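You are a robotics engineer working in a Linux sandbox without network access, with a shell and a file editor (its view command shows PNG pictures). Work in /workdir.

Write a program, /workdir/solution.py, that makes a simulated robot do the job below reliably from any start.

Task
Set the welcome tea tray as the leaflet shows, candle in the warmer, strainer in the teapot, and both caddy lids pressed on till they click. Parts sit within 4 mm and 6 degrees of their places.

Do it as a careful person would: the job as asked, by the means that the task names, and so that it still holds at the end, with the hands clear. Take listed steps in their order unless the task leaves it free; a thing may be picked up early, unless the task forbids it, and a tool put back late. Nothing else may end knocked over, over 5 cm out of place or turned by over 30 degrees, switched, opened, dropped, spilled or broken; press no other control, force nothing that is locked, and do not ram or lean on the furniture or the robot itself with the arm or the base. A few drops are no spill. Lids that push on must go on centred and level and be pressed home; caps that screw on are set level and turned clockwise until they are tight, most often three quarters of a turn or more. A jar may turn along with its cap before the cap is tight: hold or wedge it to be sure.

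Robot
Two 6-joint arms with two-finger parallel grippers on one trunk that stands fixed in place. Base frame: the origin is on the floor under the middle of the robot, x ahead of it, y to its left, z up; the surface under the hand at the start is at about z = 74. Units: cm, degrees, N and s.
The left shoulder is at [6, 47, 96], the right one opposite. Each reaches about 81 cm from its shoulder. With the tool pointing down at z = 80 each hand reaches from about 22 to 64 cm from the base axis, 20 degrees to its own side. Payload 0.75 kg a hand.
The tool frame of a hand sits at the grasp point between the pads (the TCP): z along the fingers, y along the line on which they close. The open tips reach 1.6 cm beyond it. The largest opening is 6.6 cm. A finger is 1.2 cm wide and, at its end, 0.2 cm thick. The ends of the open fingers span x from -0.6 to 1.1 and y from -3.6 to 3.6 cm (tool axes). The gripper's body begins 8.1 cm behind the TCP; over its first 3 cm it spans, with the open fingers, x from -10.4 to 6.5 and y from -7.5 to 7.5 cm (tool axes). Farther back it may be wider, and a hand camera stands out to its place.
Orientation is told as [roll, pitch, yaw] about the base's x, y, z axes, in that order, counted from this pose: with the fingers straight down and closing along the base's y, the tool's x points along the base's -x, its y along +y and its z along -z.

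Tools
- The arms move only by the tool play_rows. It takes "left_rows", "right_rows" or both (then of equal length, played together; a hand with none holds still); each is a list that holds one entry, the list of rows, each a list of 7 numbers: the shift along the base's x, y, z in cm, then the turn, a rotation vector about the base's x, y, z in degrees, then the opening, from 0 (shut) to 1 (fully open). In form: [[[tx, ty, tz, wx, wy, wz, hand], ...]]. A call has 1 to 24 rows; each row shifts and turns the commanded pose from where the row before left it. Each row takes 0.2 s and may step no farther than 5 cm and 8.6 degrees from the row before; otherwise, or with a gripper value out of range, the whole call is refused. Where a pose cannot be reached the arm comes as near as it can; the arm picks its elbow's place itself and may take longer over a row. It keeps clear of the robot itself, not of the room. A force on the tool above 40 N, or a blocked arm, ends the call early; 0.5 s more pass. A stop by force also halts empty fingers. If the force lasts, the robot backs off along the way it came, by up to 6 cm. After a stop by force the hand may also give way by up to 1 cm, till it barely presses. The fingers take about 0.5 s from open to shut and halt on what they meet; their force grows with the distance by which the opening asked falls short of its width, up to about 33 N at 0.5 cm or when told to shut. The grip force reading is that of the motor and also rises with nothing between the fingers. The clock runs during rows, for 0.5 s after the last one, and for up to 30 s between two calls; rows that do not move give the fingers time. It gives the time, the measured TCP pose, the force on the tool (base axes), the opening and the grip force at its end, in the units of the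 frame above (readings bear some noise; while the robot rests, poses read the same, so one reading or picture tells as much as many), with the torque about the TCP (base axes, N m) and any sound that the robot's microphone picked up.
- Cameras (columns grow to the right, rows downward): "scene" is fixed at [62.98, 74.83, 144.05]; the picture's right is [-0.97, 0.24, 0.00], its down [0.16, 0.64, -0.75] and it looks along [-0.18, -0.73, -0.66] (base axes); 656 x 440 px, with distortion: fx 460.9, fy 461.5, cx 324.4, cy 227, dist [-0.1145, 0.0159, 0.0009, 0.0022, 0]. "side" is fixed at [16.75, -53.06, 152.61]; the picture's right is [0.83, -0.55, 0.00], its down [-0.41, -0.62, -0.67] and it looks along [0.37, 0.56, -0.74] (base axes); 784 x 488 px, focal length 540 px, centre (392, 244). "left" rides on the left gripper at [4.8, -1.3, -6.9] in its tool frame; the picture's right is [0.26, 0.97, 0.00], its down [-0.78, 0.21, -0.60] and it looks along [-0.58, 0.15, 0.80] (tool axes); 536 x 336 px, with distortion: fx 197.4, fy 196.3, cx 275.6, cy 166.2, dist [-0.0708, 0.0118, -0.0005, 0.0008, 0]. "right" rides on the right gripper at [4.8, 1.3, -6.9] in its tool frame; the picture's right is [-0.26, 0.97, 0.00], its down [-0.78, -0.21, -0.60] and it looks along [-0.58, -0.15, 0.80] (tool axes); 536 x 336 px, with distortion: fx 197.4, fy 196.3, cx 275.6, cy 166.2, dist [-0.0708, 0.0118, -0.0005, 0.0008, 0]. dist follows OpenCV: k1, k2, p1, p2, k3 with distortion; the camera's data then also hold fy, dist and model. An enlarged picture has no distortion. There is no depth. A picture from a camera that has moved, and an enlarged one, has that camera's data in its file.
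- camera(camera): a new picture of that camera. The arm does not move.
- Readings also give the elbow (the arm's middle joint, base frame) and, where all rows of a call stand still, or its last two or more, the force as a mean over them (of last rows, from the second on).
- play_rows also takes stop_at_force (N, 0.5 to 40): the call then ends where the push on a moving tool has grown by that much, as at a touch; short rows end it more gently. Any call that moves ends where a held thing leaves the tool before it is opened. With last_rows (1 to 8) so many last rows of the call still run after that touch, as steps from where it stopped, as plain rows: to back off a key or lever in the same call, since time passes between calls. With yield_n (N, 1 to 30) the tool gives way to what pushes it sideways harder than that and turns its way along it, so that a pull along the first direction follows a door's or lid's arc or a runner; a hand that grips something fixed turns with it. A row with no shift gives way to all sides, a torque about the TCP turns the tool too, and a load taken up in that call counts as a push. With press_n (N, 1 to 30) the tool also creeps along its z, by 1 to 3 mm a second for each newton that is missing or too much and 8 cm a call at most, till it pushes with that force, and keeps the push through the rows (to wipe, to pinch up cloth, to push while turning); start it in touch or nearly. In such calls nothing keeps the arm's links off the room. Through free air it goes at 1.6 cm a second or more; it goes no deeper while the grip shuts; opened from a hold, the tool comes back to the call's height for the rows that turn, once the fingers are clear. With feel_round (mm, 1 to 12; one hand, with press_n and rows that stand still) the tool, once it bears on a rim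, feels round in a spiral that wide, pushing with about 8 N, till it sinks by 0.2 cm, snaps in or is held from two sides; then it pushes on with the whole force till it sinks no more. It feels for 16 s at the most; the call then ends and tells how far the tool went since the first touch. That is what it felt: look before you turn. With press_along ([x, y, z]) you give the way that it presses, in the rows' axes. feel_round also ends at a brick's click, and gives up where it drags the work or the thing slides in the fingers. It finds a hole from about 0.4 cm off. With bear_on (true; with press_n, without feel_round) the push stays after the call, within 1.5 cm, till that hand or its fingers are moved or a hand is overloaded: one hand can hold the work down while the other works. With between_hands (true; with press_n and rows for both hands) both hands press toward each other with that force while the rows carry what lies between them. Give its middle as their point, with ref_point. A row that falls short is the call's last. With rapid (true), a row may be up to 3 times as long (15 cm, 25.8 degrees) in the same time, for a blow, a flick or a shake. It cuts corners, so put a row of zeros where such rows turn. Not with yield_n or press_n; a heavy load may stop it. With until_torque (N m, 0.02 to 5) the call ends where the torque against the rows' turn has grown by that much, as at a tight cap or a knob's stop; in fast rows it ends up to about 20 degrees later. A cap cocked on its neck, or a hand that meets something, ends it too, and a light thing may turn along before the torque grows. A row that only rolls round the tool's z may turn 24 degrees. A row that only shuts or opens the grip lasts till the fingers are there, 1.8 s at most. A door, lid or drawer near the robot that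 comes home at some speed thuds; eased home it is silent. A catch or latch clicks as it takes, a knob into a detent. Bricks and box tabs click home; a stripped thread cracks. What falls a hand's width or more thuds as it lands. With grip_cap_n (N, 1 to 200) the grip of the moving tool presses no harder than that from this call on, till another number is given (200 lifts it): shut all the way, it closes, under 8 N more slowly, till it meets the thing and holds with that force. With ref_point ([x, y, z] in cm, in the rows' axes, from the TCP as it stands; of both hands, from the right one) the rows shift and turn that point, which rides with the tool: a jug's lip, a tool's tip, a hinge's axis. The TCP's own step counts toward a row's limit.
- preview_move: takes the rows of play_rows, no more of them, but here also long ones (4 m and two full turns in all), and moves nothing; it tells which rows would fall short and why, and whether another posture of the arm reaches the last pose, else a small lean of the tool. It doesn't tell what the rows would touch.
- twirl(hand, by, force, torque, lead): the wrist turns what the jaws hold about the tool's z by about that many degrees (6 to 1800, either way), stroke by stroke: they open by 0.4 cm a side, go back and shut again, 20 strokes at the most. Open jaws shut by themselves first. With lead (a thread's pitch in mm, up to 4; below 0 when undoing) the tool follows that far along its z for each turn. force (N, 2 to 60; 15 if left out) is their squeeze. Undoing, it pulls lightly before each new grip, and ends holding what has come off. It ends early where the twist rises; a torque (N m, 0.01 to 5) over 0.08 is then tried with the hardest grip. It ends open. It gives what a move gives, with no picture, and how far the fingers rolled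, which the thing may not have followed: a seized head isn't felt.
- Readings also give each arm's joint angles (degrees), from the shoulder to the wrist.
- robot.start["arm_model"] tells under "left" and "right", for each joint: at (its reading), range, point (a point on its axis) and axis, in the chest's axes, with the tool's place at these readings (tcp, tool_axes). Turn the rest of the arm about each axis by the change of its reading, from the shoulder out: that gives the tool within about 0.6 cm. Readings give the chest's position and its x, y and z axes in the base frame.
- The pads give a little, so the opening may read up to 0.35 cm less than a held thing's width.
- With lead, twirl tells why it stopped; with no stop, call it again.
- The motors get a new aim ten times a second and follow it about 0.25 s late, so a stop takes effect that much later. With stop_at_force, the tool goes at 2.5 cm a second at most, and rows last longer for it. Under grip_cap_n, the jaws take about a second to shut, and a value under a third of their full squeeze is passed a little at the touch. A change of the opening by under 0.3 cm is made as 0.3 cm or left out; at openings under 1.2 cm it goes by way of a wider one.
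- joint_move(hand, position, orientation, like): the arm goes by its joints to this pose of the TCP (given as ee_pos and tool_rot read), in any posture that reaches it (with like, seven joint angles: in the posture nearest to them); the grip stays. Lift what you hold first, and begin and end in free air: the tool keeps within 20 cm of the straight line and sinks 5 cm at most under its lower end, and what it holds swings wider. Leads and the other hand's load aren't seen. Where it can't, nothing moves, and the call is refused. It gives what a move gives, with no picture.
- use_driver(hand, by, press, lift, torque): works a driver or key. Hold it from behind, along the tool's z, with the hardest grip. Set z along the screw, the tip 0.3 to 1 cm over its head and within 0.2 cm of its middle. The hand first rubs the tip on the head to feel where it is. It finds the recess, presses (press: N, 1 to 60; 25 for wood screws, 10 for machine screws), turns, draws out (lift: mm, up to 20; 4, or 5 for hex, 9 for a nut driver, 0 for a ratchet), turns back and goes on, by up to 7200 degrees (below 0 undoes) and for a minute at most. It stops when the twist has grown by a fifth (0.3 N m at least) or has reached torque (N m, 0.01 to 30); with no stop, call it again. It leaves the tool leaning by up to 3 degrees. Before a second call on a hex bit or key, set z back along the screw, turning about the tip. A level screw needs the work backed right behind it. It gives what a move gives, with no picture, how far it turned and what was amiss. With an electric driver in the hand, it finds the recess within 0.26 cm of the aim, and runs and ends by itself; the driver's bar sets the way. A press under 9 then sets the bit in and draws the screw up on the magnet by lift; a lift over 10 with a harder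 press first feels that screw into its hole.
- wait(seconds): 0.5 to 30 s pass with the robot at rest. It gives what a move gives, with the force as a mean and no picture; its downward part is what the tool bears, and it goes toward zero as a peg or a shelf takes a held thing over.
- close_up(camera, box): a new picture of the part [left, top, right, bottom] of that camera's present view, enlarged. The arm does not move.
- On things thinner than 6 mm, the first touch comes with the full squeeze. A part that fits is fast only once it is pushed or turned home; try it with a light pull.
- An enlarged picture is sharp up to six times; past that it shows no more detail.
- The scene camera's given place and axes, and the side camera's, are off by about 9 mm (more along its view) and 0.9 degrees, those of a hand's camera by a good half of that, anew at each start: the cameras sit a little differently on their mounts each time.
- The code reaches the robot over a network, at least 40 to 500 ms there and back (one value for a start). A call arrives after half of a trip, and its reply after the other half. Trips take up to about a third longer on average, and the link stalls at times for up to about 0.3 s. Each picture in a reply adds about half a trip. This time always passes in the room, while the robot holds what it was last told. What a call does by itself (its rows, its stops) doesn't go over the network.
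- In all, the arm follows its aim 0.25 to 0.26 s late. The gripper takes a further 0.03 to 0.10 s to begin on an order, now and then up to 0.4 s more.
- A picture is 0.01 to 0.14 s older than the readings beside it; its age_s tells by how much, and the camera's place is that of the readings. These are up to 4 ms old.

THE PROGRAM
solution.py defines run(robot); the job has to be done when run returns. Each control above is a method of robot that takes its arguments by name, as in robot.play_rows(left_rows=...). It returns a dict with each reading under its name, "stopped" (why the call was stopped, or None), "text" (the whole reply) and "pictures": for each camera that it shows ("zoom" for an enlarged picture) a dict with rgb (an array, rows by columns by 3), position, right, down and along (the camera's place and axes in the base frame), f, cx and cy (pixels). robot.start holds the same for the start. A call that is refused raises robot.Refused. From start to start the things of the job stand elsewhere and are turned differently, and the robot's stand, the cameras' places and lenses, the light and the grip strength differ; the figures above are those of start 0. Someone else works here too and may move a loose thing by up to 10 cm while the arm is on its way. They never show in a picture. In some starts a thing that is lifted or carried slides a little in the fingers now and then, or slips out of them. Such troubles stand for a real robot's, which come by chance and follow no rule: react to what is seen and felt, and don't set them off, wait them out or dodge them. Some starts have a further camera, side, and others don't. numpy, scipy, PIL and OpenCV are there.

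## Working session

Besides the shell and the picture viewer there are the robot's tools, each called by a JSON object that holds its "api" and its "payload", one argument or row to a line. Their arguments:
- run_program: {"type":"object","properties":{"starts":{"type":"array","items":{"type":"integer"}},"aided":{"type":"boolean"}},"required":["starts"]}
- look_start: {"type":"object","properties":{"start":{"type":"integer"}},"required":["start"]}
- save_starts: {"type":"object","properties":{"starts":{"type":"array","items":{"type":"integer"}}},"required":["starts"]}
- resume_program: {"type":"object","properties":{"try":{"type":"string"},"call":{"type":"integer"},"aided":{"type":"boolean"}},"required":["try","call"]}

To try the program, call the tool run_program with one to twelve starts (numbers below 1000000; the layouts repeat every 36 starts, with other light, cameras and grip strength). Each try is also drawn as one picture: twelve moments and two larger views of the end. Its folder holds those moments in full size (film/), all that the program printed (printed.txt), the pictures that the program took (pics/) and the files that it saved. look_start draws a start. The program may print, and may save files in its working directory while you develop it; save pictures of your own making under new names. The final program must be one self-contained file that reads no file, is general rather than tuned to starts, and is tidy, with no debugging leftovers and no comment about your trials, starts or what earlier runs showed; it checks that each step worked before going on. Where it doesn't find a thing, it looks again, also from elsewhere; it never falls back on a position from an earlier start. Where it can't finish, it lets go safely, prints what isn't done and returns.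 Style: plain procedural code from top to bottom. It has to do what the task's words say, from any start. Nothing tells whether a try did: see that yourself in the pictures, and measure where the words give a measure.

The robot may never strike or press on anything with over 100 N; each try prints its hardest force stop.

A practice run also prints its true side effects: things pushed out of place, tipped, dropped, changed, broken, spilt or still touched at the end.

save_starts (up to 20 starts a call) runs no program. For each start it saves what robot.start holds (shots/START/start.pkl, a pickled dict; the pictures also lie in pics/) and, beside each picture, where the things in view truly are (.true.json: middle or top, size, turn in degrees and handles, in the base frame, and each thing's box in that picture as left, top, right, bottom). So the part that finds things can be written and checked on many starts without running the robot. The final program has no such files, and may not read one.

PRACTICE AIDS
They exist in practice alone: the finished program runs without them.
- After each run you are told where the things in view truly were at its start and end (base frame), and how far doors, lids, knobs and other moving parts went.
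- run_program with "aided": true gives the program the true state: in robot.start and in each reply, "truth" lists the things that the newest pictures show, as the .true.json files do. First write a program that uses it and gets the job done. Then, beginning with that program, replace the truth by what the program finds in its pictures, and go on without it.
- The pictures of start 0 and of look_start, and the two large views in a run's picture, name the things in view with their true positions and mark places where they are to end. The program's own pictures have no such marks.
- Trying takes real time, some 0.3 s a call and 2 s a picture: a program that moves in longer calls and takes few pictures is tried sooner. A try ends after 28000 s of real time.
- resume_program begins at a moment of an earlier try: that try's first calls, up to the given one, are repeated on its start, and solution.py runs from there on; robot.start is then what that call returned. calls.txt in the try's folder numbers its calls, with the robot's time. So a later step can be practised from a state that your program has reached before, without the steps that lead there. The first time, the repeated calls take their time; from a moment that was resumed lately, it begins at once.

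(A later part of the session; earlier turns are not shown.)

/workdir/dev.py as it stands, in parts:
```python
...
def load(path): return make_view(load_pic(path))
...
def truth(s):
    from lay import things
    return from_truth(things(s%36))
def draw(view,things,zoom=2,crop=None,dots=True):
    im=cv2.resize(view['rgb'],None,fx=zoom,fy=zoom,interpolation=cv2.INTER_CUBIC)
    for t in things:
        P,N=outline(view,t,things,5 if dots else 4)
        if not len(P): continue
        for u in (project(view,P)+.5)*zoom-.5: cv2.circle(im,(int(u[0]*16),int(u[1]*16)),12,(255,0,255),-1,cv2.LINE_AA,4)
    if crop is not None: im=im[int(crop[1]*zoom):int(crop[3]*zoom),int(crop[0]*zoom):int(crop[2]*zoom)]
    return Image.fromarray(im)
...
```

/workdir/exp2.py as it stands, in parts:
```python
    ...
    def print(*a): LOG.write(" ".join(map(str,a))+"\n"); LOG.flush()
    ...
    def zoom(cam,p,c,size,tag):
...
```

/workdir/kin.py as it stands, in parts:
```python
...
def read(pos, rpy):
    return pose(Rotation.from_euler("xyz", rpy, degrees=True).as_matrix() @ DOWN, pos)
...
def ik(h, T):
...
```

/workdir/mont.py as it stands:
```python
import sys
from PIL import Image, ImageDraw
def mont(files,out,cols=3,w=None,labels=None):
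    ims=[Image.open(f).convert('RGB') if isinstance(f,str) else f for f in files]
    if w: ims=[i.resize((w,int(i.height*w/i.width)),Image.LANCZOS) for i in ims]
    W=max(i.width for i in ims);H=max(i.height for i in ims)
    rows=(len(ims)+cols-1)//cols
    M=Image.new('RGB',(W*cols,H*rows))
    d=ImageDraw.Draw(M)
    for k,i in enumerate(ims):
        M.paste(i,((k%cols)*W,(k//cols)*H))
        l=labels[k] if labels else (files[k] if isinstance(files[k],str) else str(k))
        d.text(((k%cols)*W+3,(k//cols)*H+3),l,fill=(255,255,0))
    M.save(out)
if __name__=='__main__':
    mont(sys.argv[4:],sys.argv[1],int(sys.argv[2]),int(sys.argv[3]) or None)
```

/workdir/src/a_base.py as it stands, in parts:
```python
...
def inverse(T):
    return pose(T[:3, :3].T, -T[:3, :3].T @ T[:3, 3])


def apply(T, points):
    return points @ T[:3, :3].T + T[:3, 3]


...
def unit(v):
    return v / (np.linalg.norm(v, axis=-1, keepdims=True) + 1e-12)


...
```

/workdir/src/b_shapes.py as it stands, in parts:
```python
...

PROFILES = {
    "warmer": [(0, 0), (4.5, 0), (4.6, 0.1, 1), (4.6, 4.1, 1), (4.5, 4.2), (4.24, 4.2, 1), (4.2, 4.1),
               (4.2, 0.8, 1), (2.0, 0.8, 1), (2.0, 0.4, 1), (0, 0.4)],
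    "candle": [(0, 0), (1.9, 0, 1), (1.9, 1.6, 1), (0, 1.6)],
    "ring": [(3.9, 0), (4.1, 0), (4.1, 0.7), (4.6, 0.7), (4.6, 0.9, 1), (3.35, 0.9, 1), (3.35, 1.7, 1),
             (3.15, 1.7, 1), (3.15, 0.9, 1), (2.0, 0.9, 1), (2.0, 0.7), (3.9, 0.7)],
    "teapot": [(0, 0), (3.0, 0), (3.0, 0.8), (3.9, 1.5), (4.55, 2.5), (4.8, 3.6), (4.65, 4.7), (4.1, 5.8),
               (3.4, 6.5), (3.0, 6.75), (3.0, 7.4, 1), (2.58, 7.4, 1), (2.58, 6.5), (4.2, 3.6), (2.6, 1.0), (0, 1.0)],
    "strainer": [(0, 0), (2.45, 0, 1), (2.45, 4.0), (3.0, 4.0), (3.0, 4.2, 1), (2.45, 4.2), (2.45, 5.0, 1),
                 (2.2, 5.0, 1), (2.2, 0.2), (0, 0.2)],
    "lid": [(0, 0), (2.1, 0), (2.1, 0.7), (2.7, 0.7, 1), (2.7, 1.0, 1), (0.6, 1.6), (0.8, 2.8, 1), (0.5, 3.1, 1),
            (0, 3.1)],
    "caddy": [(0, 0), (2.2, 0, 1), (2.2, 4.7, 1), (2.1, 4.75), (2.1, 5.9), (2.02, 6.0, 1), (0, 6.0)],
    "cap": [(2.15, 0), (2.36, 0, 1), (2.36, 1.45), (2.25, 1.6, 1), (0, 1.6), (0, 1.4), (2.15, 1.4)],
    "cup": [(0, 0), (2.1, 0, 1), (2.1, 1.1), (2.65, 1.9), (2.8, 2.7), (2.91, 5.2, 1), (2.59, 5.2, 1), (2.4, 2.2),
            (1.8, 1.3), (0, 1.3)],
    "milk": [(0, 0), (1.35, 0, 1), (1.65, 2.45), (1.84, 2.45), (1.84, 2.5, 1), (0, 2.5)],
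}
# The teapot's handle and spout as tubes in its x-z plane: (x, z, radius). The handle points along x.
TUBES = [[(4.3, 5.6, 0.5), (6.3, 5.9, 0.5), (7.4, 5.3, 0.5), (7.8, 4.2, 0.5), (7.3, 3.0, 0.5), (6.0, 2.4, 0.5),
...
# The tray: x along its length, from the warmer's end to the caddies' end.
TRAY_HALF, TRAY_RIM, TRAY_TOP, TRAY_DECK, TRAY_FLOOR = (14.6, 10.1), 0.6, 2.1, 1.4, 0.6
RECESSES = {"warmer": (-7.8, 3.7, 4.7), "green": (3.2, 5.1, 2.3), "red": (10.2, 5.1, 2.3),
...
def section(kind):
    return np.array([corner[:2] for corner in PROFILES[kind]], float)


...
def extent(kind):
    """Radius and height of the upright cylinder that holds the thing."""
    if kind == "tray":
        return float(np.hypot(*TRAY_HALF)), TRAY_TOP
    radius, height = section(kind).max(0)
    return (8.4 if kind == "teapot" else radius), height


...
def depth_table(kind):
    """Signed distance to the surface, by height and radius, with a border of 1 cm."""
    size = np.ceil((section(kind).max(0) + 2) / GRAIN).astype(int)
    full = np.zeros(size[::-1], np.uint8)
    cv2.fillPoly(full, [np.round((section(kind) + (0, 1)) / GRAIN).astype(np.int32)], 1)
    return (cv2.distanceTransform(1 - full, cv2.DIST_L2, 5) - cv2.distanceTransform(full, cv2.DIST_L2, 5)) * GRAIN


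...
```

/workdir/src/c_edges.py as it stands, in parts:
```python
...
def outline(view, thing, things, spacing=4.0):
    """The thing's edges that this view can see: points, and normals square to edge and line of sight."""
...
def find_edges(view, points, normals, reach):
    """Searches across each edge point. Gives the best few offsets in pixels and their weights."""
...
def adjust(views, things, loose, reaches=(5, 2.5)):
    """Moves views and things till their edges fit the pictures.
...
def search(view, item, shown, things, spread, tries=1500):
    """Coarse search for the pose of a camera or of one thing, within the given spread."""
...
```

View /tmp/g.png

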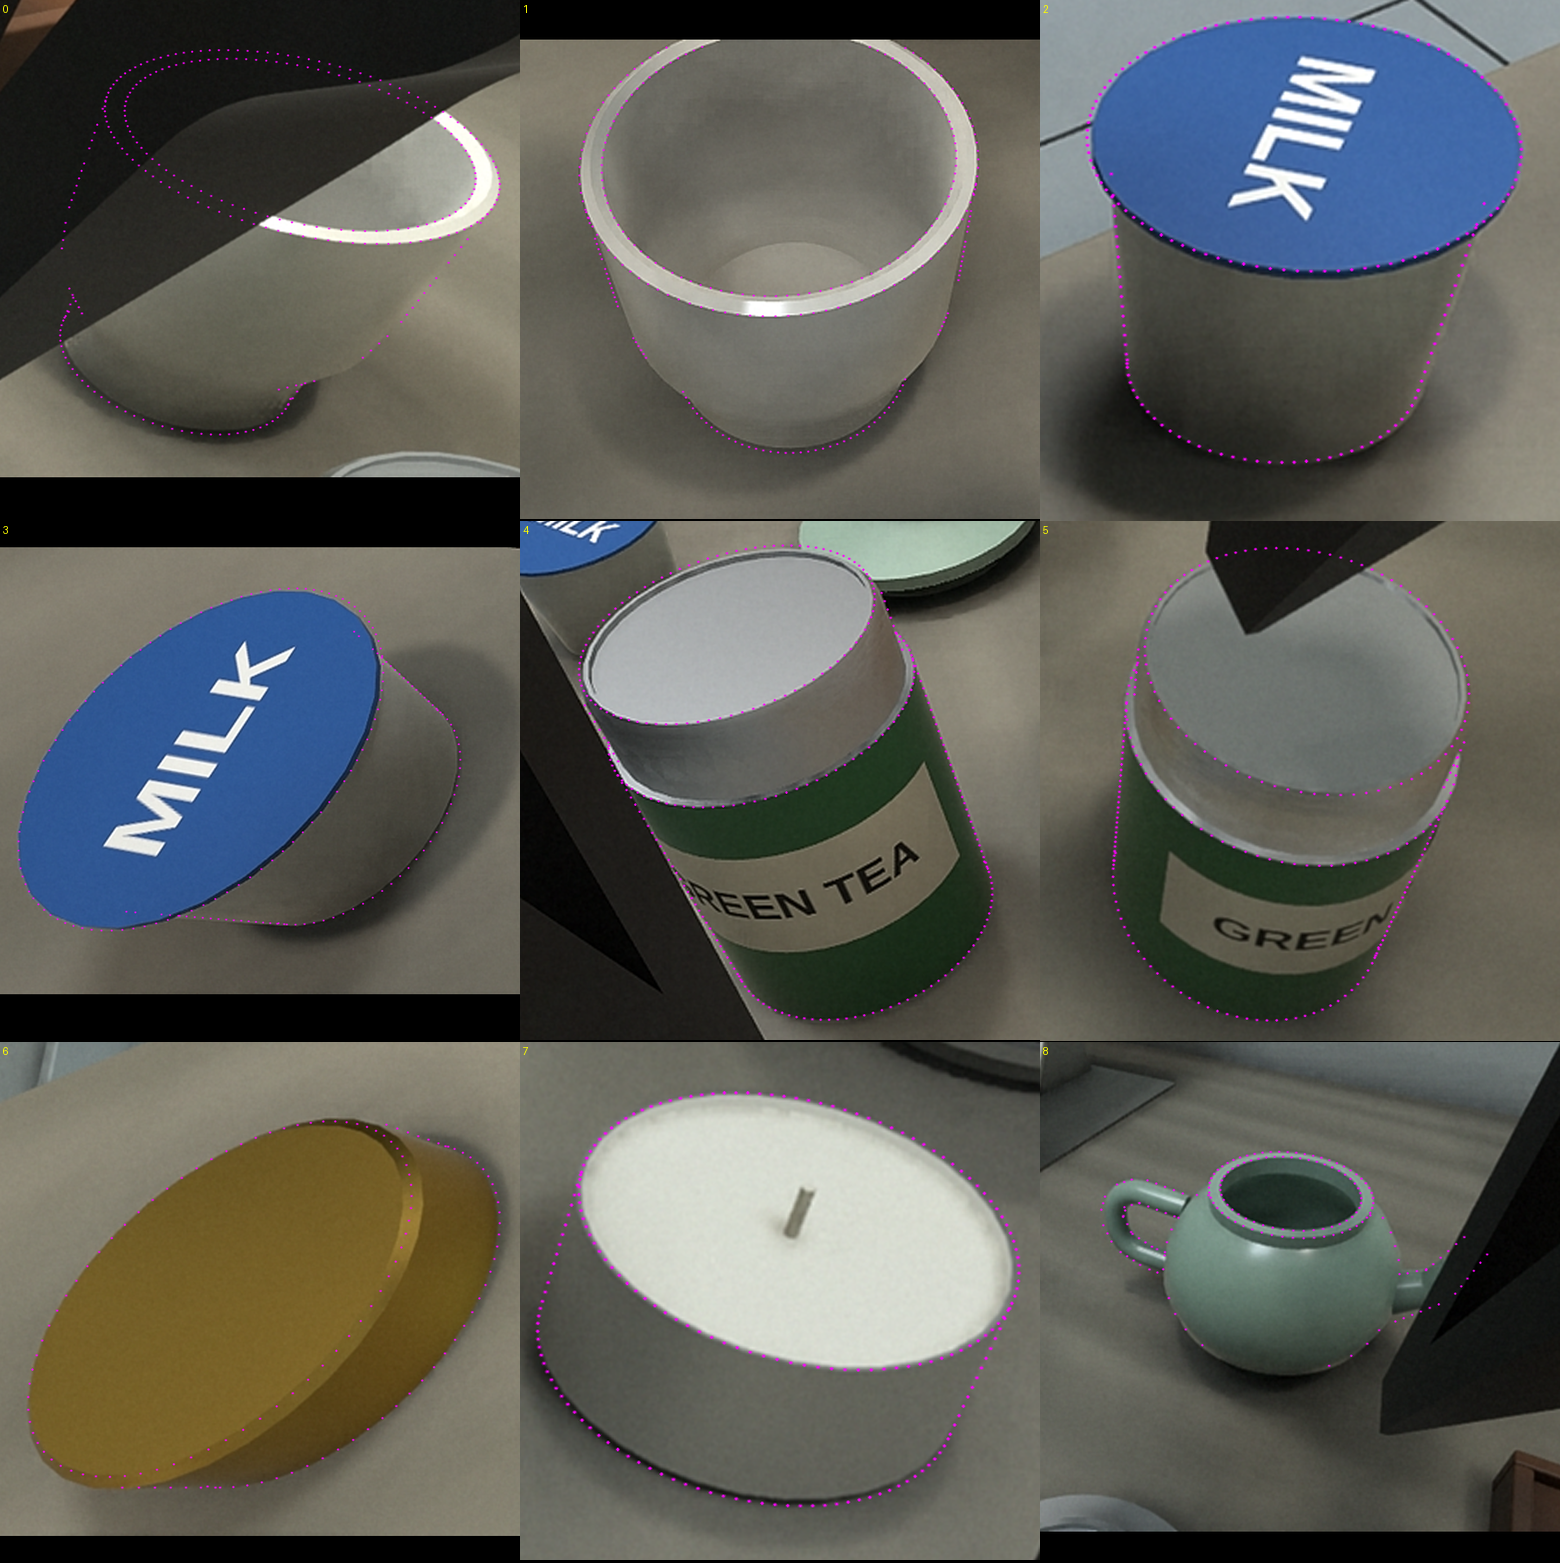

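```bash
cd /workdir && export OMP_NUM_THREADS=1 OPENBLAS_NUM_THREADS=1 && cat > fitprof.py <<'E'
exec(open('/workdir/dev.py').read())
def fit_profile(kind,items,iters=(8,5,4,3,3),fixed=()):
    # items: (view, thing, things, spread)
    base=section(kind).copy(); n=len(base)
    for reach in iters:
        S=section(kind); A=np.eye(2*n)/.15**2; b=-(S-base).ravel()/.15**2; cnt=np.zeros(n)
        for k in range(n):
            if base[k,0]==0: A[2*k,2*k]+=1e8
            if base[k,1]==0 or base[k,1]==base[:,1].max(): A[2*k+1,2*k+1]+=1e8
            j=(k+1)%n
            for ax in (0,1):
                if base[k,ax]==base[j,ax]:
                    e=np.zeros(2*n); e[2*k+ax]=1; e[2*j+ax]=-1; A+=np.outer(e,e)*1e7
        for v,t,T,spread,T0 in items:
            adjust([v],T,[(t,spread,T0)],(reach,))
            P,N=outline(v,t,T,5); 
            if len(P)<10: continue
            w,wt,size,clear=find_edges(v,P,N,reach)
            L=apply(inverse(t['pose']),P); Nl=N@t['pose'][:3,:3]; rz=np.c_[np.hypot(L[:,0],L[:,1]),L[:,2]]; nr=(Nl[:,:2]*unit(L[:,:2])).sum(1)
            a=S; d=np.roll(S,-1,0)-S; u=np.clip(((rz[:,None]-a)*d).sum(2)/(d*d).sum(1),0,1); g=np.linalg.norm(rz[:,None]-a-u[...,None]*d,axis=2); k=g.argmin(1); i=np.arange(len(P)); u=u[i,k]; ok=g[i,k]<.01
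            J=np.zeros((len(P),2*n+3))
            for kk,ww in ((k,1-u),((k+1)%n,u)): J[i,2*kk]+=ww*nr; J[i,2*kk+1]+=ww*Nl[:,2]
            J[:,-3:]=N; J/=size[:,None]
            sh=wt**2*np.exp(-.5*(w/(reach/2))**2); sh/=sh.sum(1,keepdims=True)+.12; sh*=ok[:,None]
            W=sh.sum(1)*.3; H=(J*W[:,None]).T@J; h=J.T@((sh*w).sum(1)*.3); H[-3:,-3:]+=np.diag(np.array(spread[:3])**-2.)
            K=H[:-3,-3:]@np.linalg.inv(H[-3:,-3:]); A+=H[:-3,:-3]-K@H[-3:,:-3]; b+=h[:-3]-K@h[-3:]
        S=S+np.linalg.solve(A,b).reshape(n,2); sd=np.sqrt(np.diag(np.linalg.inv(A))).reshape(n,2)
        PROFILES[kind]=[tuple(S[k])+tuple(c[2:]) for k,c in enumerate(PROFILES[kind])]; extent.cache_clear(); depth_table.cache_clear()
    print(kind,', '.join('(%.2f, %.2f%s)%s'%(*S[k],', 1' if len(c)>2 else '','?' if sd[k].max()>.06 else '') for k,c in enumerate(PROFILES[kind])))
if __name__=='__main__':
  PROFILES.update({
    "warmer": [(0, 0), (4.5, 0), (4.6, 0.1, 1), (4.6, 4.1, 1), (4.5, 4.2,1), (4.24, 4.2, 1), (4.2, 4.1), (4.2, 0.8, 1), (2.1, 0.8, 1), (2.0,0.7,1),(2.0, 0.4, 1), (0, 0.4)],
    "candle": [(0, 0),(1.82,0), (1.9, 0.08, 1), (1.9, 1.6, 1), (0, 1.6)],
    "ring": [(3.9, 0), (4.1, 0), (4.1, 0.7), (4.6, 0.7,1), (4.6, 0.9, 1), (3.4, 0.9, 1), (3.4, 1.7, 1), (3.2, 1.7, 1), (3.1,1.6),(3.1, 0.9, 1), (2.0, 0.9, 1), (2.0, 0.7,1), (3.9, 0.7)],
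    "teapot": [(0, 0), (3.0, 0), (3.0, 0.8), (3.9, 1.5), (4.5, 2.5), (4.75, 3.6), (4.6, 4.7), (4.1, 5.8), (3.4, 6.6), (3.0, 6.85,1), (3.0, 7.4, 1), (2.58, 7.4, 1), (2.58, 6.5), (4.2, 3.6), (2.6, 1.0), (0, 1.0)],
    "strainer": [(0, 0), (2.25,0),(2.4, 0.15, 1), (2.4, 4.0), (3.0, 4.0,1), (3.0, 4.2, 1), (2.45, 4.2,1), (2.45, 5.0, 1), (2.2, 5.0, 1), (2.2, 0.2), (0, 0.2)],
    "lid": [(0, 0), (2.1, 0), (2.1, 0.7), (2.7, 0.7, 1), (2.7, 1.0, 1), (0.75, 1.6), (0.8, 2.8, 1), (0.5, 3.1, 1), (0, 3.1)],
    "caddy": [(0, 0), (2.12,0),(2.2, 0.08, 1), (2.2, 4.7, 1), (2.07, 4.75), (2.04, 5.9), (2.0, 6.0, 1), (0, 6.0)],
    "cap": [(2.15, 0), (2.36, 0, 1), (2.36, 1.5,1), (2.25, 1.6, 1), (0, 1.6), (0, 1.4), (2.15, 1.4)],
    "cup": [(0, 0), (2.0,0),(2.1, 0.1, 1), (2.1, 1.1), (2.6, 1.9), (2.75, 2.7), (2.9, 5.2, 1), (2.59, 5.2, 1), (2.4, 2.2), (1.8, 1.3), (0, 1.3)],
    "milk": [(0, 0), (1.35, 0, 1), (1.65, 2.42), (1.83, 2.42,1), (1.83, 2.5, 1), (0, 2.5)]})
  Z=pickle.load(open('/tmp/zooms.pkl','rb'))
  for kind in PROFILES:
    items=[]
    for o in Z:
        if o['kind']!=kind: continue
        v=load(o['file']); v['pose']=o['pose']; T=truth(o['s']); t=[t for t in T if t['name']==o['name']][0]
        items.append((v,t,T,[.1,.1,.04,.05,.05,3 if kind=='teapot' else .01],t['pose'].copy()))
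    fit_profile(kind,items)
E
python3 fitprof.py; cat > /tmp/t1.py <<'E'
exec(open('/workdir/dev.py').read())
for s in (0,2,7,40):
    V,T=pickle.load(open(f'/tmp/cal{s}.pkl','rb')); print(s,len(V),V[0].keys(),[v['f'] for v in V[:3]])
E
python3 /tmp/t1.py; grep -c tray runs/008_start2/log.txt
```

```text
warmer (0.00, 0.00), (4.50, 0.00)?, (4.58, 0.04, 1), (4.58, 4.13, 1), (4.54, 4.20, 1), (4.24, 4.20, 1), (4.23, 4.10)?, (4.23, 0.81, 1), (2.01, 0.81, 1), (2.00, 0.72, 1), (2.00, 0.42, 1), (0.00, 0.42)
candle (0.00, -0.00), (1.82, -0.00)?, (1.88, 0.04, 1), (1.88, 1.60, 1), (0.00, 1.60)
ring (3.90, 0.00)?, (4.08, 0.00), (4.08, 0.86), (4.59, 0.86, 1), (4.59, 0.86, 1), (3.35, 0.86, 1), (3.35, 1.70, 1), (3.16, 1.70, 1), (3.10, 1.60)?, (3.10, 0.87, 1), (1.97, 0.87, 1), (1.97, 0.85, 1), (3.90, 0.85)?
teapot (0.00, 0.00), (3.00, 0.00)?, (3.00, 0.80)?, (3.91, 1.49)?, (4.54, 2.49)?, (4.78, 3.57)?, (4.66, 4.75)?, (4.15, 5.82)?, (3.46, 6.65)?, (2.99, 6.93, 1), (2.99, 7.40, 1), (2.56, 7.40, 1), (2.56, 6.50)?, (4.20, 3.60)?, (2.60, 1.00)?, (0.00, 1.00)?
strainer (0.00, 0.00), (2.25, 0.00)?, (2.35, 0.20, 1), (2.35, 4.15), (3.01, 4.15, 1), (3.01, 4.15, 1), (2.46, 4.15, 1), (2.46, 5.00, 1), (2.19, 5.00, 1), (2.19, 0.20)?, (0.00, 0.20)?
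lid (0.00, 0.00), (2.09, 0.00)?, (2.09, 1.00)?, (2.71, 1.00, 1), (2.71, 1.00, 1), (0.71, 1.60)?, (0.81, 2.79, 1), (0.50, 3.10, 1), (0.00, 3.10)
caddy (-0.00, 0.00), (2.12, 0.00)?, (2.18, 0.08, 1), (2.18, 4.76, 1), (2.14, 4.76)?, (1.98, 5.89)?, (1.96, 6.00, 1), (-0.00, 6.00)
cap (2.15, -0.00)?, (2.34, -0.00, 1), (2.34, 1.46, 1), (2.20, 1.60, 1), (0.00, 1.60), (0.00, 1.40)?, (2.15, 1.40)?
cup (0.00, 0.00), (2.00, 0.00)?, (2.09, 0.11, 1), (2.09, 1.05), (2.69, 1.96), (2.73, 2.76)?, (2.89, 5.20, 1), (2.59, 5.20, 1), (2.40, 2.20)?, (1.80, 1.30)?, (0.00, 1.30)?
milk (0.00, -0.00), (1.35, -0.00, 1), (1.73, 2.50), (1.82, 2.50, 1), (1.82, 2.50, 1), (0.00, 2.50)
1Traceback (most recent call last):
  File "/tmp/t1.py", line 3, in <module>
    V,T=pickle.load(open(f'/tmp/cal{s}.pkl','rb')); print(s,len(V),V[0].keys(),[v['f'] for v in V[:3]])
                                                                                ~^^^^^
KeyError: 'f'
```

```bash
cd /workdir && export OMP_NUM_THREADS=1 OPENBLAS_NUM_THREADS=1 && python3 - <<'E'
import re
s=open('src/b_shapes.py').read()
a=s.index('PROFILES = {'); b=s.index('# The teapot\'s handle')
s=s[:a]+'''PROFILES = {
    "warmer": [(0, 0), (4.5, 0), (4.59, 0.08, 1), (4.59, 4.12, 1), (4.53, 4.2), (4.24, 4.2, 1), (4.22, 4.1),
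               (4.22, 0.8, 1), (2.02, 0.8, 1), (2.0, 0.4, 1), (0, 0.4)],
    "candle": [(0, 0), (1.82, 0), (1.89, 0.05, 1), (1.89, 1.6, 1), (0, 1.6)],
    "ring": [(3.9, 0), (4.1, 0), (4.1, 0.7), (4.6, 0.7), (4.6, 0.87, 1), (3.35, 0.87, 1), (3.35, 1.7, 1),
             (3.16, 1.7, 1), (3.1, 1.6), (3.1, 0.87, 1), (1.98, 0.87, 1), (1.98, 0.7), (3.9, 0.7)],
    "teapot": [(0, 0), (3.0, 0), (3.0, 0.8), (3.9, 1.5), (4.54, 2.5), (4.78, 3.6), (4.66, 4.75), (4.15, 5.82),
               (3.46, 6.65), (3.0, 6.93), (3.0, 7.4, 1), (2.56, 7.4, 1), (2.56, 6.5), (4.2, 3.6), (2.6, 1.0), (0, 1.0)],
    "strainer": [(0, 0), (2.25, 0), (2.35, 0.18, 1), (2.35, 4.0), (3.0, 4.0), (3.0, 4.18, 1), (2.46, 4.18),
                 (2.46, 5.0, 1), (2.19, 5.0, 1), (2.19, 0.2), (0, 0.2)],
    "lid": [(0, 0), (2.1, 0), (2.1, 0.7), (2.7, 0.7, 1), (2.7, 1.0, 1), (0.72, 1.6), (0.8, 2.8, 1), (0.5, 3.1, 1),
            (0, 3.1)],
    "caddy": [(0, 0), (2.12, 0), (2.19, 0.08, 1), (2.19, 4.74, 1), (2.08, 4.76), (2.02, 5.9), (1.97, 6.0, 1), (0, 6.0)],
    "cap": [(2.15, 0), (2.35, 0, 1), (2.35, 1.46, 1), (2.21, 1.6, 1), (0, 1.6), (0, 1.4), (2.15, 1.4)],
    "cup": [(0, 0), (2.0, 0), (2.09, 0.1, 1), (2.09, 1.05), (2.68, 1.96), (2.89, 5.2, 1), (2.59, 5.2, 1), (2.4, 2.2),
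            (1.8, 1.3), (0, 1.3)],
    "milk": [(0, 0), (1.35, 0, 1), (1.7, 2.42), (1.82, 2.42), (1.82, 2.5, 1), (0, 2.5)],
}
'''+s[b:]
open('src/b_shapes.py','w').write(s)
E
cat > /tmp/t1.py <<'E'
exec(open('/workdir/dev.py').read())
V,T=pickle.load(open(f'/tmp/cal0.pkl','rb')); print(V[0].keys())
ims=[]
for f in sorted(glob.glob('runs/004_start5/pics/*zoom.png')+glob.glob('runs/00[67]_start2/pics/*zoom.png')): print(f,json.load(open(f[:-3]+'json'))['f'],end='; ')
E
python3 /tmp/t1.py
```

```text
dict_keys(['hand', 'move', 'tag', 'pose', 'read', 'doubt', 'file'])
runs/004_start5/pics/001_zoom.png 1264.6; runs/004_start5/pics/002_zoom.png 2872.3; runs/004_start5/pics/003_zoom.png 2911.8; runs/004_start5/pics/004_zoom.png 2875.9; runs/004_start5/pics/005_zoom.png 1807.1; runs/004_start5/pics/006_zoom.png 2926.4; runs/004_start5/pics/007_zoom.png 2930.1; runs/004_start5/pics/008_zoom.png 2858.2; runs/004_start5/pics/009_zoom.png 2922.7; runs/004_start5/pics/010_zoom.png 2904.6; runs/004_start5/pics/011_zoom.png 2893.7; runs/004_start5/pics/012_zoom.png 2847.7; runs/004_start5/pics/013_zoom.png 1610.8; runs/004_start5/pics/014_zoom.png 4026.9; runs/004_start5/pics/015_zoom.png 4026.9; runs/004_start5/pics/016_zoom.png 4026.9; runs/004_start5/pics/017_zoom.png 2709.7; runs/004_start5/pics/018_zoom.png 4026.9; runs/004_start5/pics/019_zoom.png 4026.9; runs/004_start5/pics/020_zoom.png 4026.9; runs/004_start5/pics/021_zoom.png 4026.9; runs/004_start5/pics/022_zoom.png 4026.9; runs/004_start5/pics/023_zoom.png 4026.9; runs/004_start5/pics/024_zoom.png 4026.9; runs/004_start5/pics/025_zoom.png 4026.9; 
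```

```bash
cd /workdir && export OMP_NUM_THREADS=1 OPENBLAS_NUM_THREADS=1 && cat > /tmp/t2.py <<'E'
exec(open('/workdir/dev.py').read())
items=[]
for s in (0,2,7,40):
    V,T=pickle.load(open(f'/tmp/cal{s}.pkl','rb')); tr=[t for t in T if t['kind']=='tray'][0]
    for w in V:
        v=load(w['file']); v['pose']=w['pose']
        P,N=outline(v,tr,T); d=np.linalg.norm(v['pose'][:3,3]-tr['pose'][:3,3])
        if len(P)>250 and d<38: items.append((v,tr,T,d))
v=load('runs/004_start5/pics/001_zoom.png'); T=truth(5); tr=[t for t in T if t['kind']=='tray'][0]; search(v,v,[tr],T,[.9,.9,.9,.5,.5,.5]); items.append((v,tr,T,99))
print(len(items),sorted(int(i[3]) for i in items))
names=list(RECESSES); 
for reach in (4,3,2,2,2,1.5,1.5):
    n=7*3+5; A=np.eye(n)/.2**2; b=np.zeros(n)
    for v,tr,T,d in items:
        adjust([v],[tr],[(v,[.5,.5,.5,1,1,1],v['pose'].copy())],(reach,))
        P,N=outline(v,tr,T,3); w,wt,size,clear=find_edges(v,P,N,reach)
        L=apply(inverse(tr['pose']),P); Nl=N@tr['pose'][:3,:3]; J=np.zeros((len(P),n+6))
        for k,nm in enumerate(names):
            u,vv,r=RECESSES[nm]; e=L[:,:2]-(u,vv); rr=np.linalg.norm(e,axis=1); m=rr<r+.01; nr=(unit(e)*Nl[:,:2]).sum(1)
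            J[m,3*k:3*k+2]=Nl[m,:2]; dot=rr<r-.1
            J[m&~dot,3*k+2]=nr[m&~dot]; J[dot,23]=nr[dot]; top=abs(L[:,2]-TRAY_DECK)<.01; J[m&top,21]=Nl[m&top,2]; J[m&~top,22]=Nl[m&~top,2]
        J[:,n:]=np.c_[N,np.radians(np.cross(P-tr['pose'][:3,3],N))]; J/=size[:,None]
        sh=wt**2*np.exp(-.5*(w/(reach/2))**2); sh/=sh.sum(1,keepdims=True)+.12
        W=sh.sum(1)*.3; H=(J*W[:,None]).T@J; h=J.T@((sh*w).sum(1)*.3); H[n:,n:]+=np.eye(6)
        K=H[:n,n:]@np.linalg.inv(H[n:,n:]); A+=H[:n,:n]-K@H[n:,:n]; b+=h[:n]-K@h[n:]
    x=np.linalg.solve(A,b)
    for k,nm in enumerate(names): RECESSES[nm]=tuple(np.array(RECESSES[nm])+x[3*k:3*k+3])
    TRAY_DECK+=x[21]; TRAY_FLOOR+=x[22]; DOT+=x[23]
print({k:np.round(v,2).tolist() for k,v in RECESSES.items()},TRAY_DECK,TRAY_FLOOR,DOT)
items.sort(key=lambda i:i[3])
mont([draw(items[-1][0],[items[-1][1]],2).resize((1400,940))]+[draw(i[0],[i[1]],2.6) for i in items[:1]],'/tmp/g.png',1)
E
python3 /tmp/t2.py
```

```text
81 [22, 23, 23, 24, 25, 25, 25, 25, 26, 26, 26, 26, 26, 27, 27, 28, 28, 28, 28, 28, 28, 29, 30, 30, 31, 31, 31, 31, 31, 31, 31, 31, 31, 31, 32, 32, 32, 32, 32, 32, 32, 32, 32, 32, 32, 32, 32, 32, 33, 33, 33, 33, 33, 33, 33, 33, 33, 33, 34, 34, 34, 34, 34, 35, 35, 35, 35, 35, 35, 35, 36, 36, 36, 36, 36, 36, 37, 37, 37, 37, 99]
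{'warmer': [-8.07, 3.62, 4.68], 'green': [3.05, 5.05, 2.28], 'red': [10.17, 5.07, 2.29], 'cup 1': [2.04, -5.2, 2.19], 'cup 2': [9.96, -5.21, 2.2], 'milk 1': [-10.89, -6.22, 1.55], 'milk 2': [-5.25, -6.22, 1.55]} 1.5818861133648168 0.8528396913900806 1.6271650137876232
```

View /tmp/g.png

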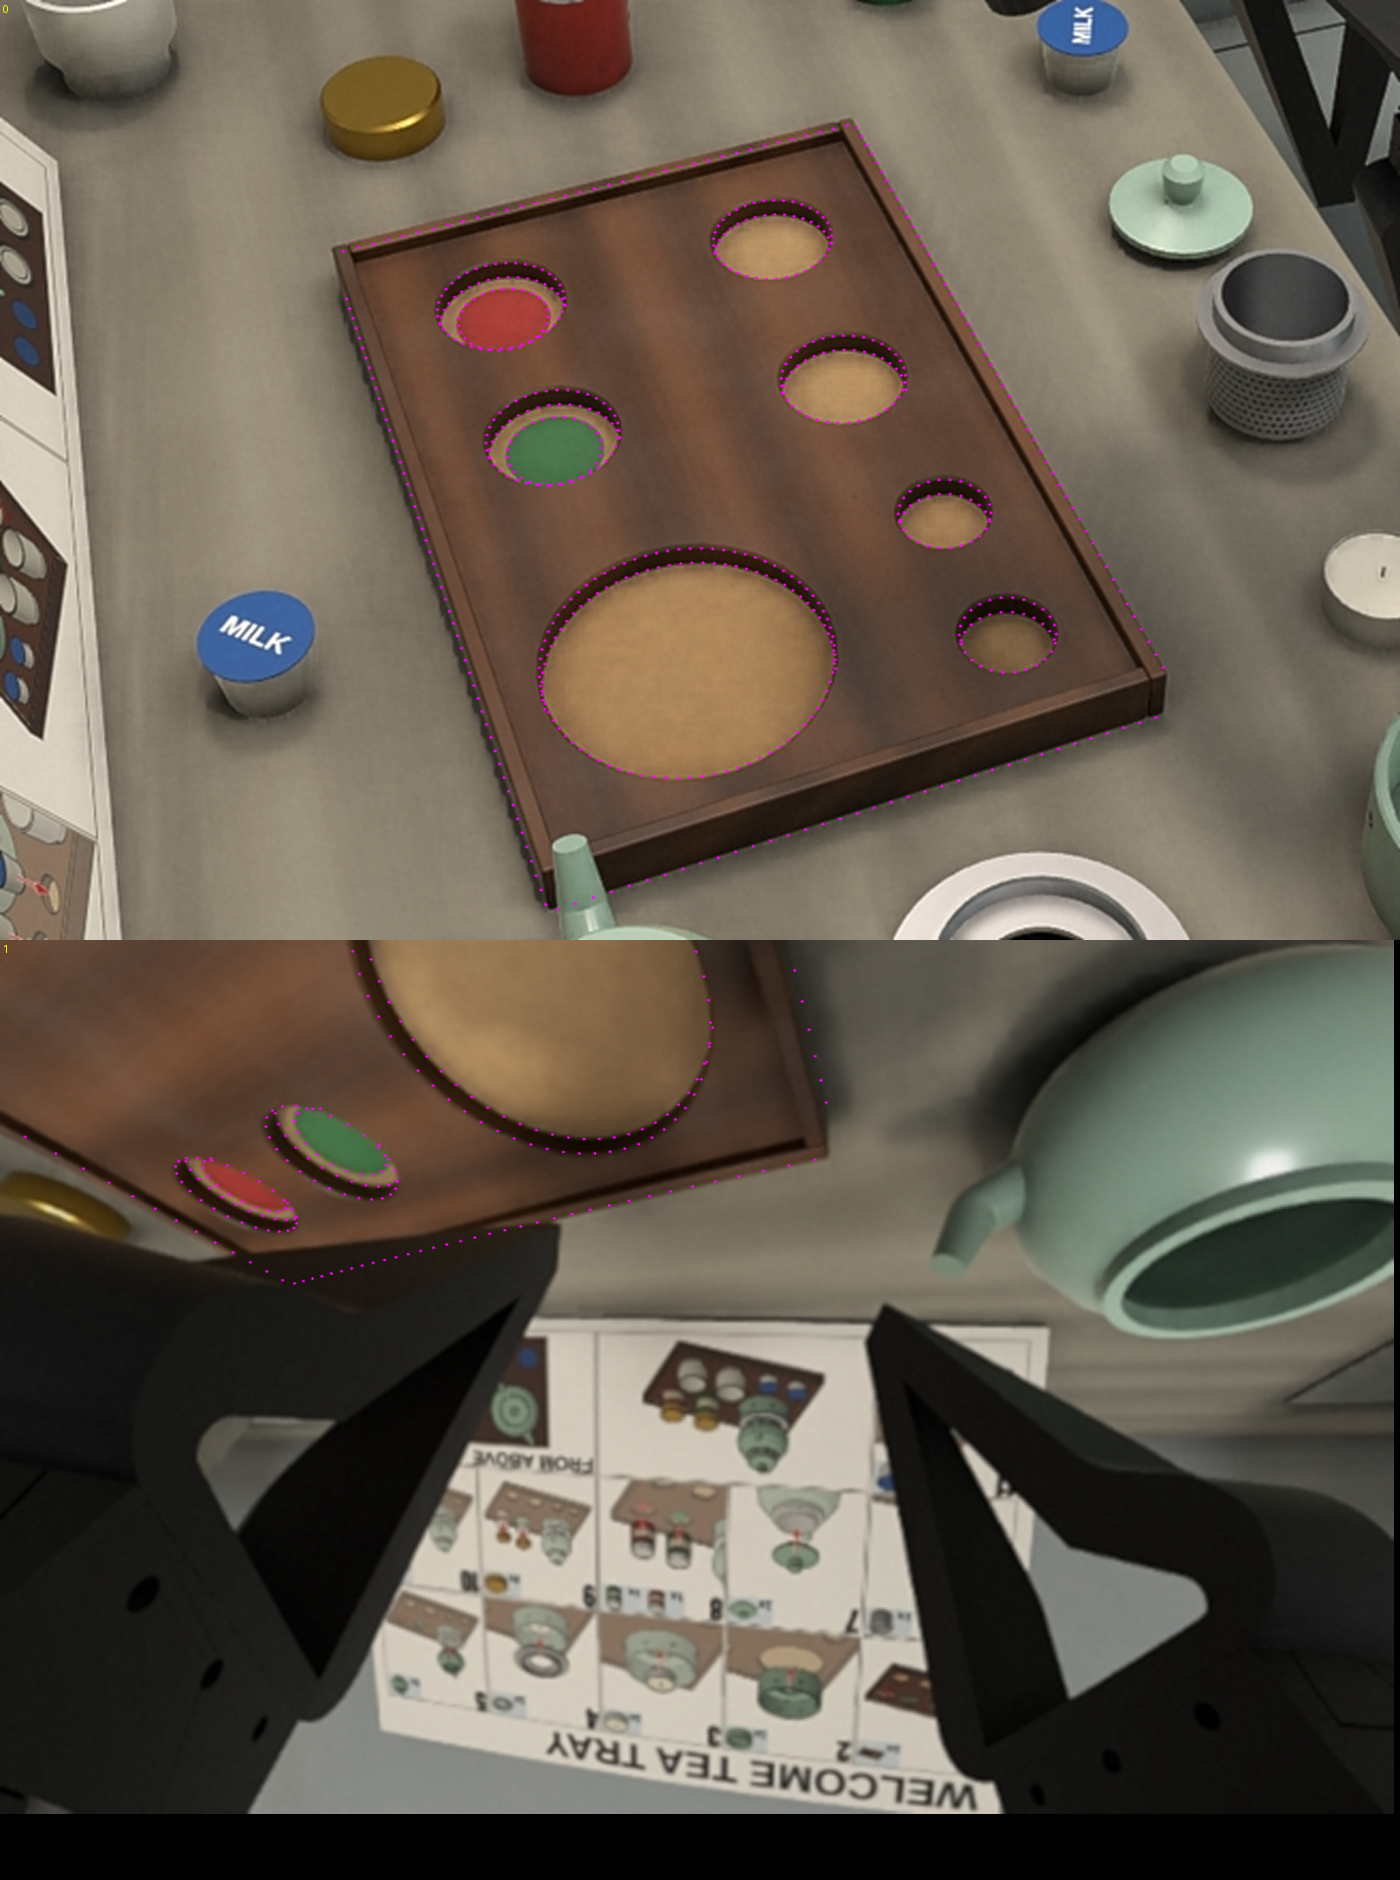

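```bash
cd /workdir && export OMP_NUM_THREADS=1 OPENBLAS_NUM_THREADS=1 && python3 - <<'E'
s=open('src/b_shapes.py').read()
a=s.index('TRAY_HALF, TRAY_RIM'); b=s.index('GRAIN = ')
s=s[:a]+'''TRAY_HALF, TRAY_RIM, TRAY_TOP, TRAY_DECK, TRAY_FLOOR = (14.6, 10.1), 0.55, 2.1, 1.56, 0.82
RECESSES = {"warmer": (-8.03, 3.6, 4.68), "green": (3.03, 5.03, 2.28), "red": (10.13, 5.03, 2.28),
            "cup 1": (2.02, -5.2, 2.19), "cup 2": (9.92, -5.2, 2.19),
            "milk 1": (-10.85, -6.2, 1.55), "milk 2": (-5.23, -6.2, 1.55)}
DOT = 1.62
'''+s[b:]
open('src/b_shapes.py','w').write(s)
E
sed -n 1,53p exp1.py | cut -c1-260 | tail -32; ls runs/006_start0 runs/007_start0; cat > /tmp/j.py <<'E'
import json,glob,numpy as np,kin
np.set_printoptions(precision=2,suppress=True,linewidth=200)
f='runs/007_start2/log.txt'
prev=None
for l in open(f):
    if not l.startswith('MOVE'): continue
    m=json.loads(l[5:]); 
    if 'right' not in m: continue
    r=m['right']; qc=np.array(r['qc']); q=kin.ik('right',kin.read(r['pos'],r['rot']))
    print(m['tag'].ljust(9),'dqc',(qc-prev[0]) if prev else '','dq',(q-prev[1]) if prev else '','e',q-qc,r['f']); prev=(qc,q)
E
python3 /tmp/j.py | cut -c1-190 | tail -42
```

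```text
                        if np.linalg.norm(a[:3,3]-b[:3,3])>4 or np.degrees(Rotation.from_matrix(b[:3,:3]@a[:3,:3].T).magnitude())>8: ok=False
                if ok: break
                n+=1
        rows={}
        for h in qs:
            R=[]
            for i in range(1,n+1):
                b=fk(h,qc[h]+(qs[h]-qc[h])*i/n); a=cmd[h]
                R.append([*(b[:3,3]-a[:3,3]),*np.degrees(Rotation.from_matrix(b[:3,:3]@a[:3,:3].T).as_rotvec()),op]); cmd[h]=b
            rows[h]=[[float(v) for v in r] for r in R]+[[0,0,0,0,0,0,op]]*extra; qc[h]=qs[h]
        for k in range(0,n+extra,24):
            r=robot.play_rows(**{h+"_rows":[rows[h][k:k+24]] for h in rows})
        print("MOVE",json.dumps(dict(tag=tag,t=r["t"],stopped=r["stopped"],**{h:dict(qc=list(np.round(qc[h],3)),pos=r[h+"_ee_pos"],rot=r[h+"_tool_rot"],q=r[h+"_joint angles"],f=r[h+"_contact_force"]) for h in qs})))
        return r
    rng=np.random.default_rng(1)
    tray=[t for t in S["truth"] if t["name"]=="welcome tea tray"][0]["centre"]
    L=[(40,22,100,0,0),(50,25,90,0,10),(58,16,92,0,25),(36,14,88,0,0),(45,16,88,50,0),(45,16,88,-60,0),(60,20,88,0,35),(52,14,94,-20,20),(66,20,90,0,50),(38,30,88,0,0),(46,20,96,150,0),(44,18,96,0,-10)]
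    for i,(x,y,z,da,tilt) in enumerate(L):
        qs={}
        for h,s in (("left",1),("right",-1)):
            p=np.array([x,s*y,z],float); az=np.degrees(np.arctan2(p[1]-SH[h][1],p[0]-6))
            qs[h]=ik(h,tool(p,az+s*da,tilt))
        go(qs,f"go{i}")
        for h in qs: robot.camera(camera=h)
        if i in (1,2,3,6,8):
            sg=rng.choice([-1,1],6)*[1,0,0,1,1,1]+np.array([0,1,-1,0,0,0])
            for k in (1,-1):
                go({h:qs[h]+k*sg*[2,2.5,3.5,2,2,2] for h in qs},f"wig{i}")
                go({h:qs[h] for h in qs},f"back{i}")
                go({h:qc[h] for h in qs},f"rest{i}",n=3)
                for h in qs: robot.camera(camera=h)
    print("REAL",time.time()-t0)
runs/006_start0:
calls.txt
film
film.png
pics
printed.txt
solution.py

runs/007_start0:
calls.txt
film
film.png
log.txt
pics
printed.txt
solution.py
go0       dqc  dq  e [ 0.39  0.27  1.06  0.01 -0.02  0.41] [-4.7, -2.2, 0.1]
go1       dqc [ -9.76  11.69   2.56   0.   -24.25  -0.  ] dq [-10.14  11.91   1.27   0.07 -23.49  -0.28] e [ 0.01  0.49 -0.23  0.08  0.74  0.13] [-0.4, 0.5, 3.4]
wig1      dqc [-2.   2.5 -3.5  2.  -2.  -2. ] dq [-1.9   2.69 -2.72  1.93 -2.43 -2.15] e [ 0.11  0.68  0.55  0.02  0.31 -0.02] [-8.7, -2.6, 0.6]
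back1     dqc [ 2.  -2.5  3.5 -2.   2.   2. ] dq [ 1.57 -1.14  2.93 -2.09  1.57  1.81] e [-0.32  2.04 -0.02 -0.08 -0.12 -0.21] [9.3, 4.3, -2.5]
rest1     dqc [0. 0. 0. 0. 0. 0.] dq [ 0.01 -0.04 -0.01 -0.    0.15  0.01] e [-0.31  2.   -0.03 -0.08  0.03 -0.2 ] [7.4, 2.2, -3.1]
wig1      dqc [ 2.  -2.5  3.5 -2.   2.   2. ] dq [ 1.77 -2.71  3.47 -1.55  1.95  1.14] e [-0.53  1.79 -0.06  0.37 -0.02 -1.06] [8.7, 4.8, -2.8]
back1     dqc [-2.   2.5 -3.5  2.  -2.  -2. ] dq [-1.4   0.89 -2.54  1.25 -1.46 -0.62] e [ 0.06  0.18  0.9  -0.37  0.52  0.32] [-6.9, -3.2, 1.3]
rest1     dqc [0. 0. 0. 0. 0. 0.] dq [-0.02  0.1  -0.14  0.1  -0.07  0.03] e [ 0.04  0.28  0.77 -0.27  0.45  0.35] [-7.6, -3.4, 0.9]
go2       dqc [  4.24  12.34 -21.98  -0.    -5.36   0.  ] dq [  4.04  12.64 -21.85   0.42  -5.79  -0.49] e [-0.15  0.58  0.89  0.15  0.02 -0.14] [-9.3, -6.8, 0.0]
wig2      dqc [ 2.   2.5 -3.5 -2.   2.  -2. ] dq [ 2.1   2.59 -4.04 -2.32  2.27 -1.07] e [-0.05  0.67  0.35 -0.17  0.3   0.79] [-10.9, -6.7, 0.8]
back2     dqc [-2.  -2.5  3.5  2.  -2.   2. ] dq [-2.04 -0.7   2.52  2.37 -1.44  0.45] e [-0.09  2.47 -0.62  0.2   0.85 -0.76] [12.5, 6.3, -1.5]
rest2     dqc [0. 0. 0. 0. 0. 0.] dq [-0.05 -0.05  0.03  0.18  0.02  0.03] e [-0.14  2.42 -0.6   0.38  0.88 -0.73] [12.2, 6.8, -1.9]
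wig2      dqc [-2.  -2.5  3.5  2.  -2.   2. ] dq [-1.84 -2.56  3.58  1.51 -2.21  2.14] e [ 0.02  2.37 -0.51 -0.11  0.67 -0.59] [11.6, 6.7, -1.4]
back2     dqc [ 2.   2.5 -3.5 -2.   2.  -2. ] dq [ 2.02  0.93 -2.81 -1.98  1.96 -0.95] e [ 0.04  0.79  0.17 -0.09  0.63  0.46] [-7.8, -4.1, 0.8]
rest2     dqc [0. 0. 0. 0. 0. 0.] dq [-0.03  0.03 -0.06  0.19  0.03 -0.23] e [0.02 0.83 0.11 0.09 0.66 0.24] [-7.0, -2.2, -0.2]
go3       dqc [ 16.93 -12.99  26.6    0.    11.4   -0.  ] dq [ 17.01 -12.18  26.71  -0.09  10.67  -0.21] e [ 0.1   1.64  0.23  0.   -0.07  0.03] [7.3, 5.9, -3.2]
wig3      dqc [-2.   2.5 -3.5 -2.   2.   2. ] dq [-1.87  0.7  -2.12 -1.84  1.66  1.49] e [ 0.24 -0.16  1.61  0.17 -0.42 -0.48] [-5.0, -6.8, 0.3]
back3     dqc [ 2.  -2.5  3.5  2.  -2.  -2. ] dq [ 1.76 -0.57  2.05  1.75 -1.21 -0.95] e [ 0.    1.77  0.15 -0.09  0.38  0.56] [6.7, 7.8, -2.3]
rest3     dqc [0. 0. 0. 0. 0. 0.] dq [ 0.05 -0.04 -0.   -0.    0.04 -0.05] e [ 0.05  1.74  0.15 -0.09  0.42  0.51] [6.8, 7.1, -2.3]
wig3      dqc [ 2.  -2.5  3.5  2.  -2.  -2. ] dq [ 2.05 -2.76  3.64  1.77 -2.26 -1.87] e [ 0.1   1.48  0.29 -0.32  0.16  0.65] [6.2, 6.7, -2.3]
back3     dqc [-2.   2.5 -3.5 -2.   2.   2. ] dq [-1.76  0.73 -1.93 -1.69  1.38  1.02] e [ 0.34 -0.29  1.86 -0.01 -0.47 -0.33] [-4.8, -6.5, 0.0]
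rest3     dqc [0. 0. 0. 0. 0. 0.] dq [ 0.02  0.07 -0.09 -0.11  0.02  0.06] e [ 0.35 -0.23  1.77 -0.12 -0.44 -0.27] [-5.1, -5.8, 0.7]
go4       dqc [ -9.25   9.48 -16.18   0.     6.7   50.  ] dq [ -9.31  10.19 -17.19   0.16   7.38  49.61] e [ 0.29  0.48  0.77  0.04  0.24 -0.65] [-7.8, -5.1, -0.4]
go5       dqc [   0.    0.    0.    0.    0. -110.] dq [  -0.07    0.14   -0.18   -0.2    -0.32 -108.59] e [ 0.22  0.63  0.59 -0.15 -0.08  0.76] [-1.8, 0.1, 1.2]
go6       dqc [-11.91   1.07   5.56   0.   -41.64  60.  ] dq [-11.96   0.89   5.14   0.56 -41.16  58.59] e [ 0.18  0.44  0.17  0.4   0.4  -0.65] [0.6, 0.1, 2.2]
wig6      dqc [-2.   2.5 -3.5  2.   2.   2. ] dq [-1.93  2.12 -1.73  1.37  1.11  2.25] e [ 0.24  0.06  1.94 -0.22 -0.49 -0.4 ] [-8.6, -4.9, 0.7]
back6     dqc [ 2.  -2.5  3.5 -2.  -2.  -2. ] dq [ 1.67 -0.82  2.5  -1.39 -1.89 -1.46] e [-0.09  1.74  0.93  0.39 -0.38  0.14] [9.8, 4.6, -2.9]
rest6     dqc [0. 0. 0. 0. 0. 0.] dq [-0.   -0.08  0.11  0.11 -0.02 -0.18] e [-0.09  1.66  1.04  0.5  -0.4  -0.04] [8.6, 5.5, -3.7]
wig6      dqc [ 2.  -2.5  3.5 -2.  -2.  -2. ] dq [ 2.03 -2.37  3.2  -2.55 -1.73 -1.55] e [-0.06  1.79  0.74 -0.05 -0.14  0.4 ] [10.1, 5.3, -3.0]
back6     dqc [-2.   2.5 -3.5  2.   2.   2. ] dq [-1.95  0.61 -2.33  2.1   1.93  0.76] e [-0.02 -0.1   1.9   0.05 -0.21 -0.84] [-7.8, -5.0, 1.5]
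rest6     dqc [0. 0. 0. 0. 0. 0.] dq [-0.06  0.09 -0.14  0.37  0.06 -0.29] e [-0.08 -0.01  1.76  0.41 -0.15 -1.12] [-7.4, -3.2, 1.5]
go7       dqc [  6.42  -2.85 -11.97   8.68  31.54 -25.68] dq [  6.25  -1.15 -11.92   8.08  30.9  -24.23] e [-0.24  1.69  1.81 -0.19 -0.79  0.33] [1.4, 0.0, -3.9]
go8       dqc [ -8.76   7.06   7.49  -8.68 -46.26  25.68] dq [ -8.37   5.44   6.61  -7.83 -45.18  24.03] e [ 0.15  0.07  0.94  0.67  0.29 -1.32] [0.5, 0.2, 2.4]
wig8      dqc [ 2.   2.5 -3.5  2.  -2.  -2. ] dq [ 1.85  2.5  -2.79  0.27 -2.01  0.49] e [-0.01  0.07  1.65 -1.07  0.28  1.16] [-9.7, -3.9, 1.5]
back8     dqc [-2.  -2.5  3.5 -2.   2.   2. ] dq [-2.13 -0.58  2.26 -0.11  1.81  0.03] e [-0.14  2.    0.41  0.82  0.09 -0.8 ] [10.7, 4.7, -3.8]
rest8     dqc [0. 0. 0. 0. 0. 0.] dq [-0.02 -0.07  0.03 -1.34  0.24  1.15] e [-0.16  1.92  0.44 -0.52  0.34  0.35] [10.2, 3.7, -3.6]
wig8      dqc [-2.  -2.5  3.5 -2.   2.   2. ] dq [-1.59 -2.36  3.29 -1.4   1.78  1.34] e [ 0.26  2.06  0.23  0.08  0.11 -0.32] [10.7, 3.2, -3.4]
back8     dqc [ 2.   2.5 -3.5  2.  -2.  -2. ] dq [ 1.82  0.78 -2.56  0.87 -1.43 -0.34] e [ 0.08  0.34  1.18 -1.04  0.69  1.34] [-8.7, -3.3, 2.3]
rest8     dqc [0. 0. 0. 0. 0. 0.] dq [ 0.01  0.06 -0.09  0.53 -0.08 -0.37] e [ 0.09  0.4   1.09 -0.51  0.61  0.97] [-8.2, -2.7, 1.5]
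go9       dqc [  3.75 -28.42  36.33  -0.    42.09   0.  ] dq [  3.1  -27.47  35.39   0.63  41.18  -0.92] e [-0.56  1.35  0.15  0.12 -0.3   0.05] [6.8, 3.3, -2.8]
go10      dqc [  6.04  15.96 -41.02   0.    25.06 150.  ] dq [  6.26  14.91 -40.01  -0.19  25.37 149.24] e [-0.34  0.3   1.17 -0.06  0.01 -0.71] [-7.7, -6.2, -1.2]
go11      dqc [   3.33    6.9   -10.94   -0.     14.04 -150.  ] dq [   3.49    6.98  -11.17    0.13   13.92 -148.44] e [-0.18  0.38  0.93  0.07 -0.11  0.85] [-8.7, -7.5, -2.1]
```

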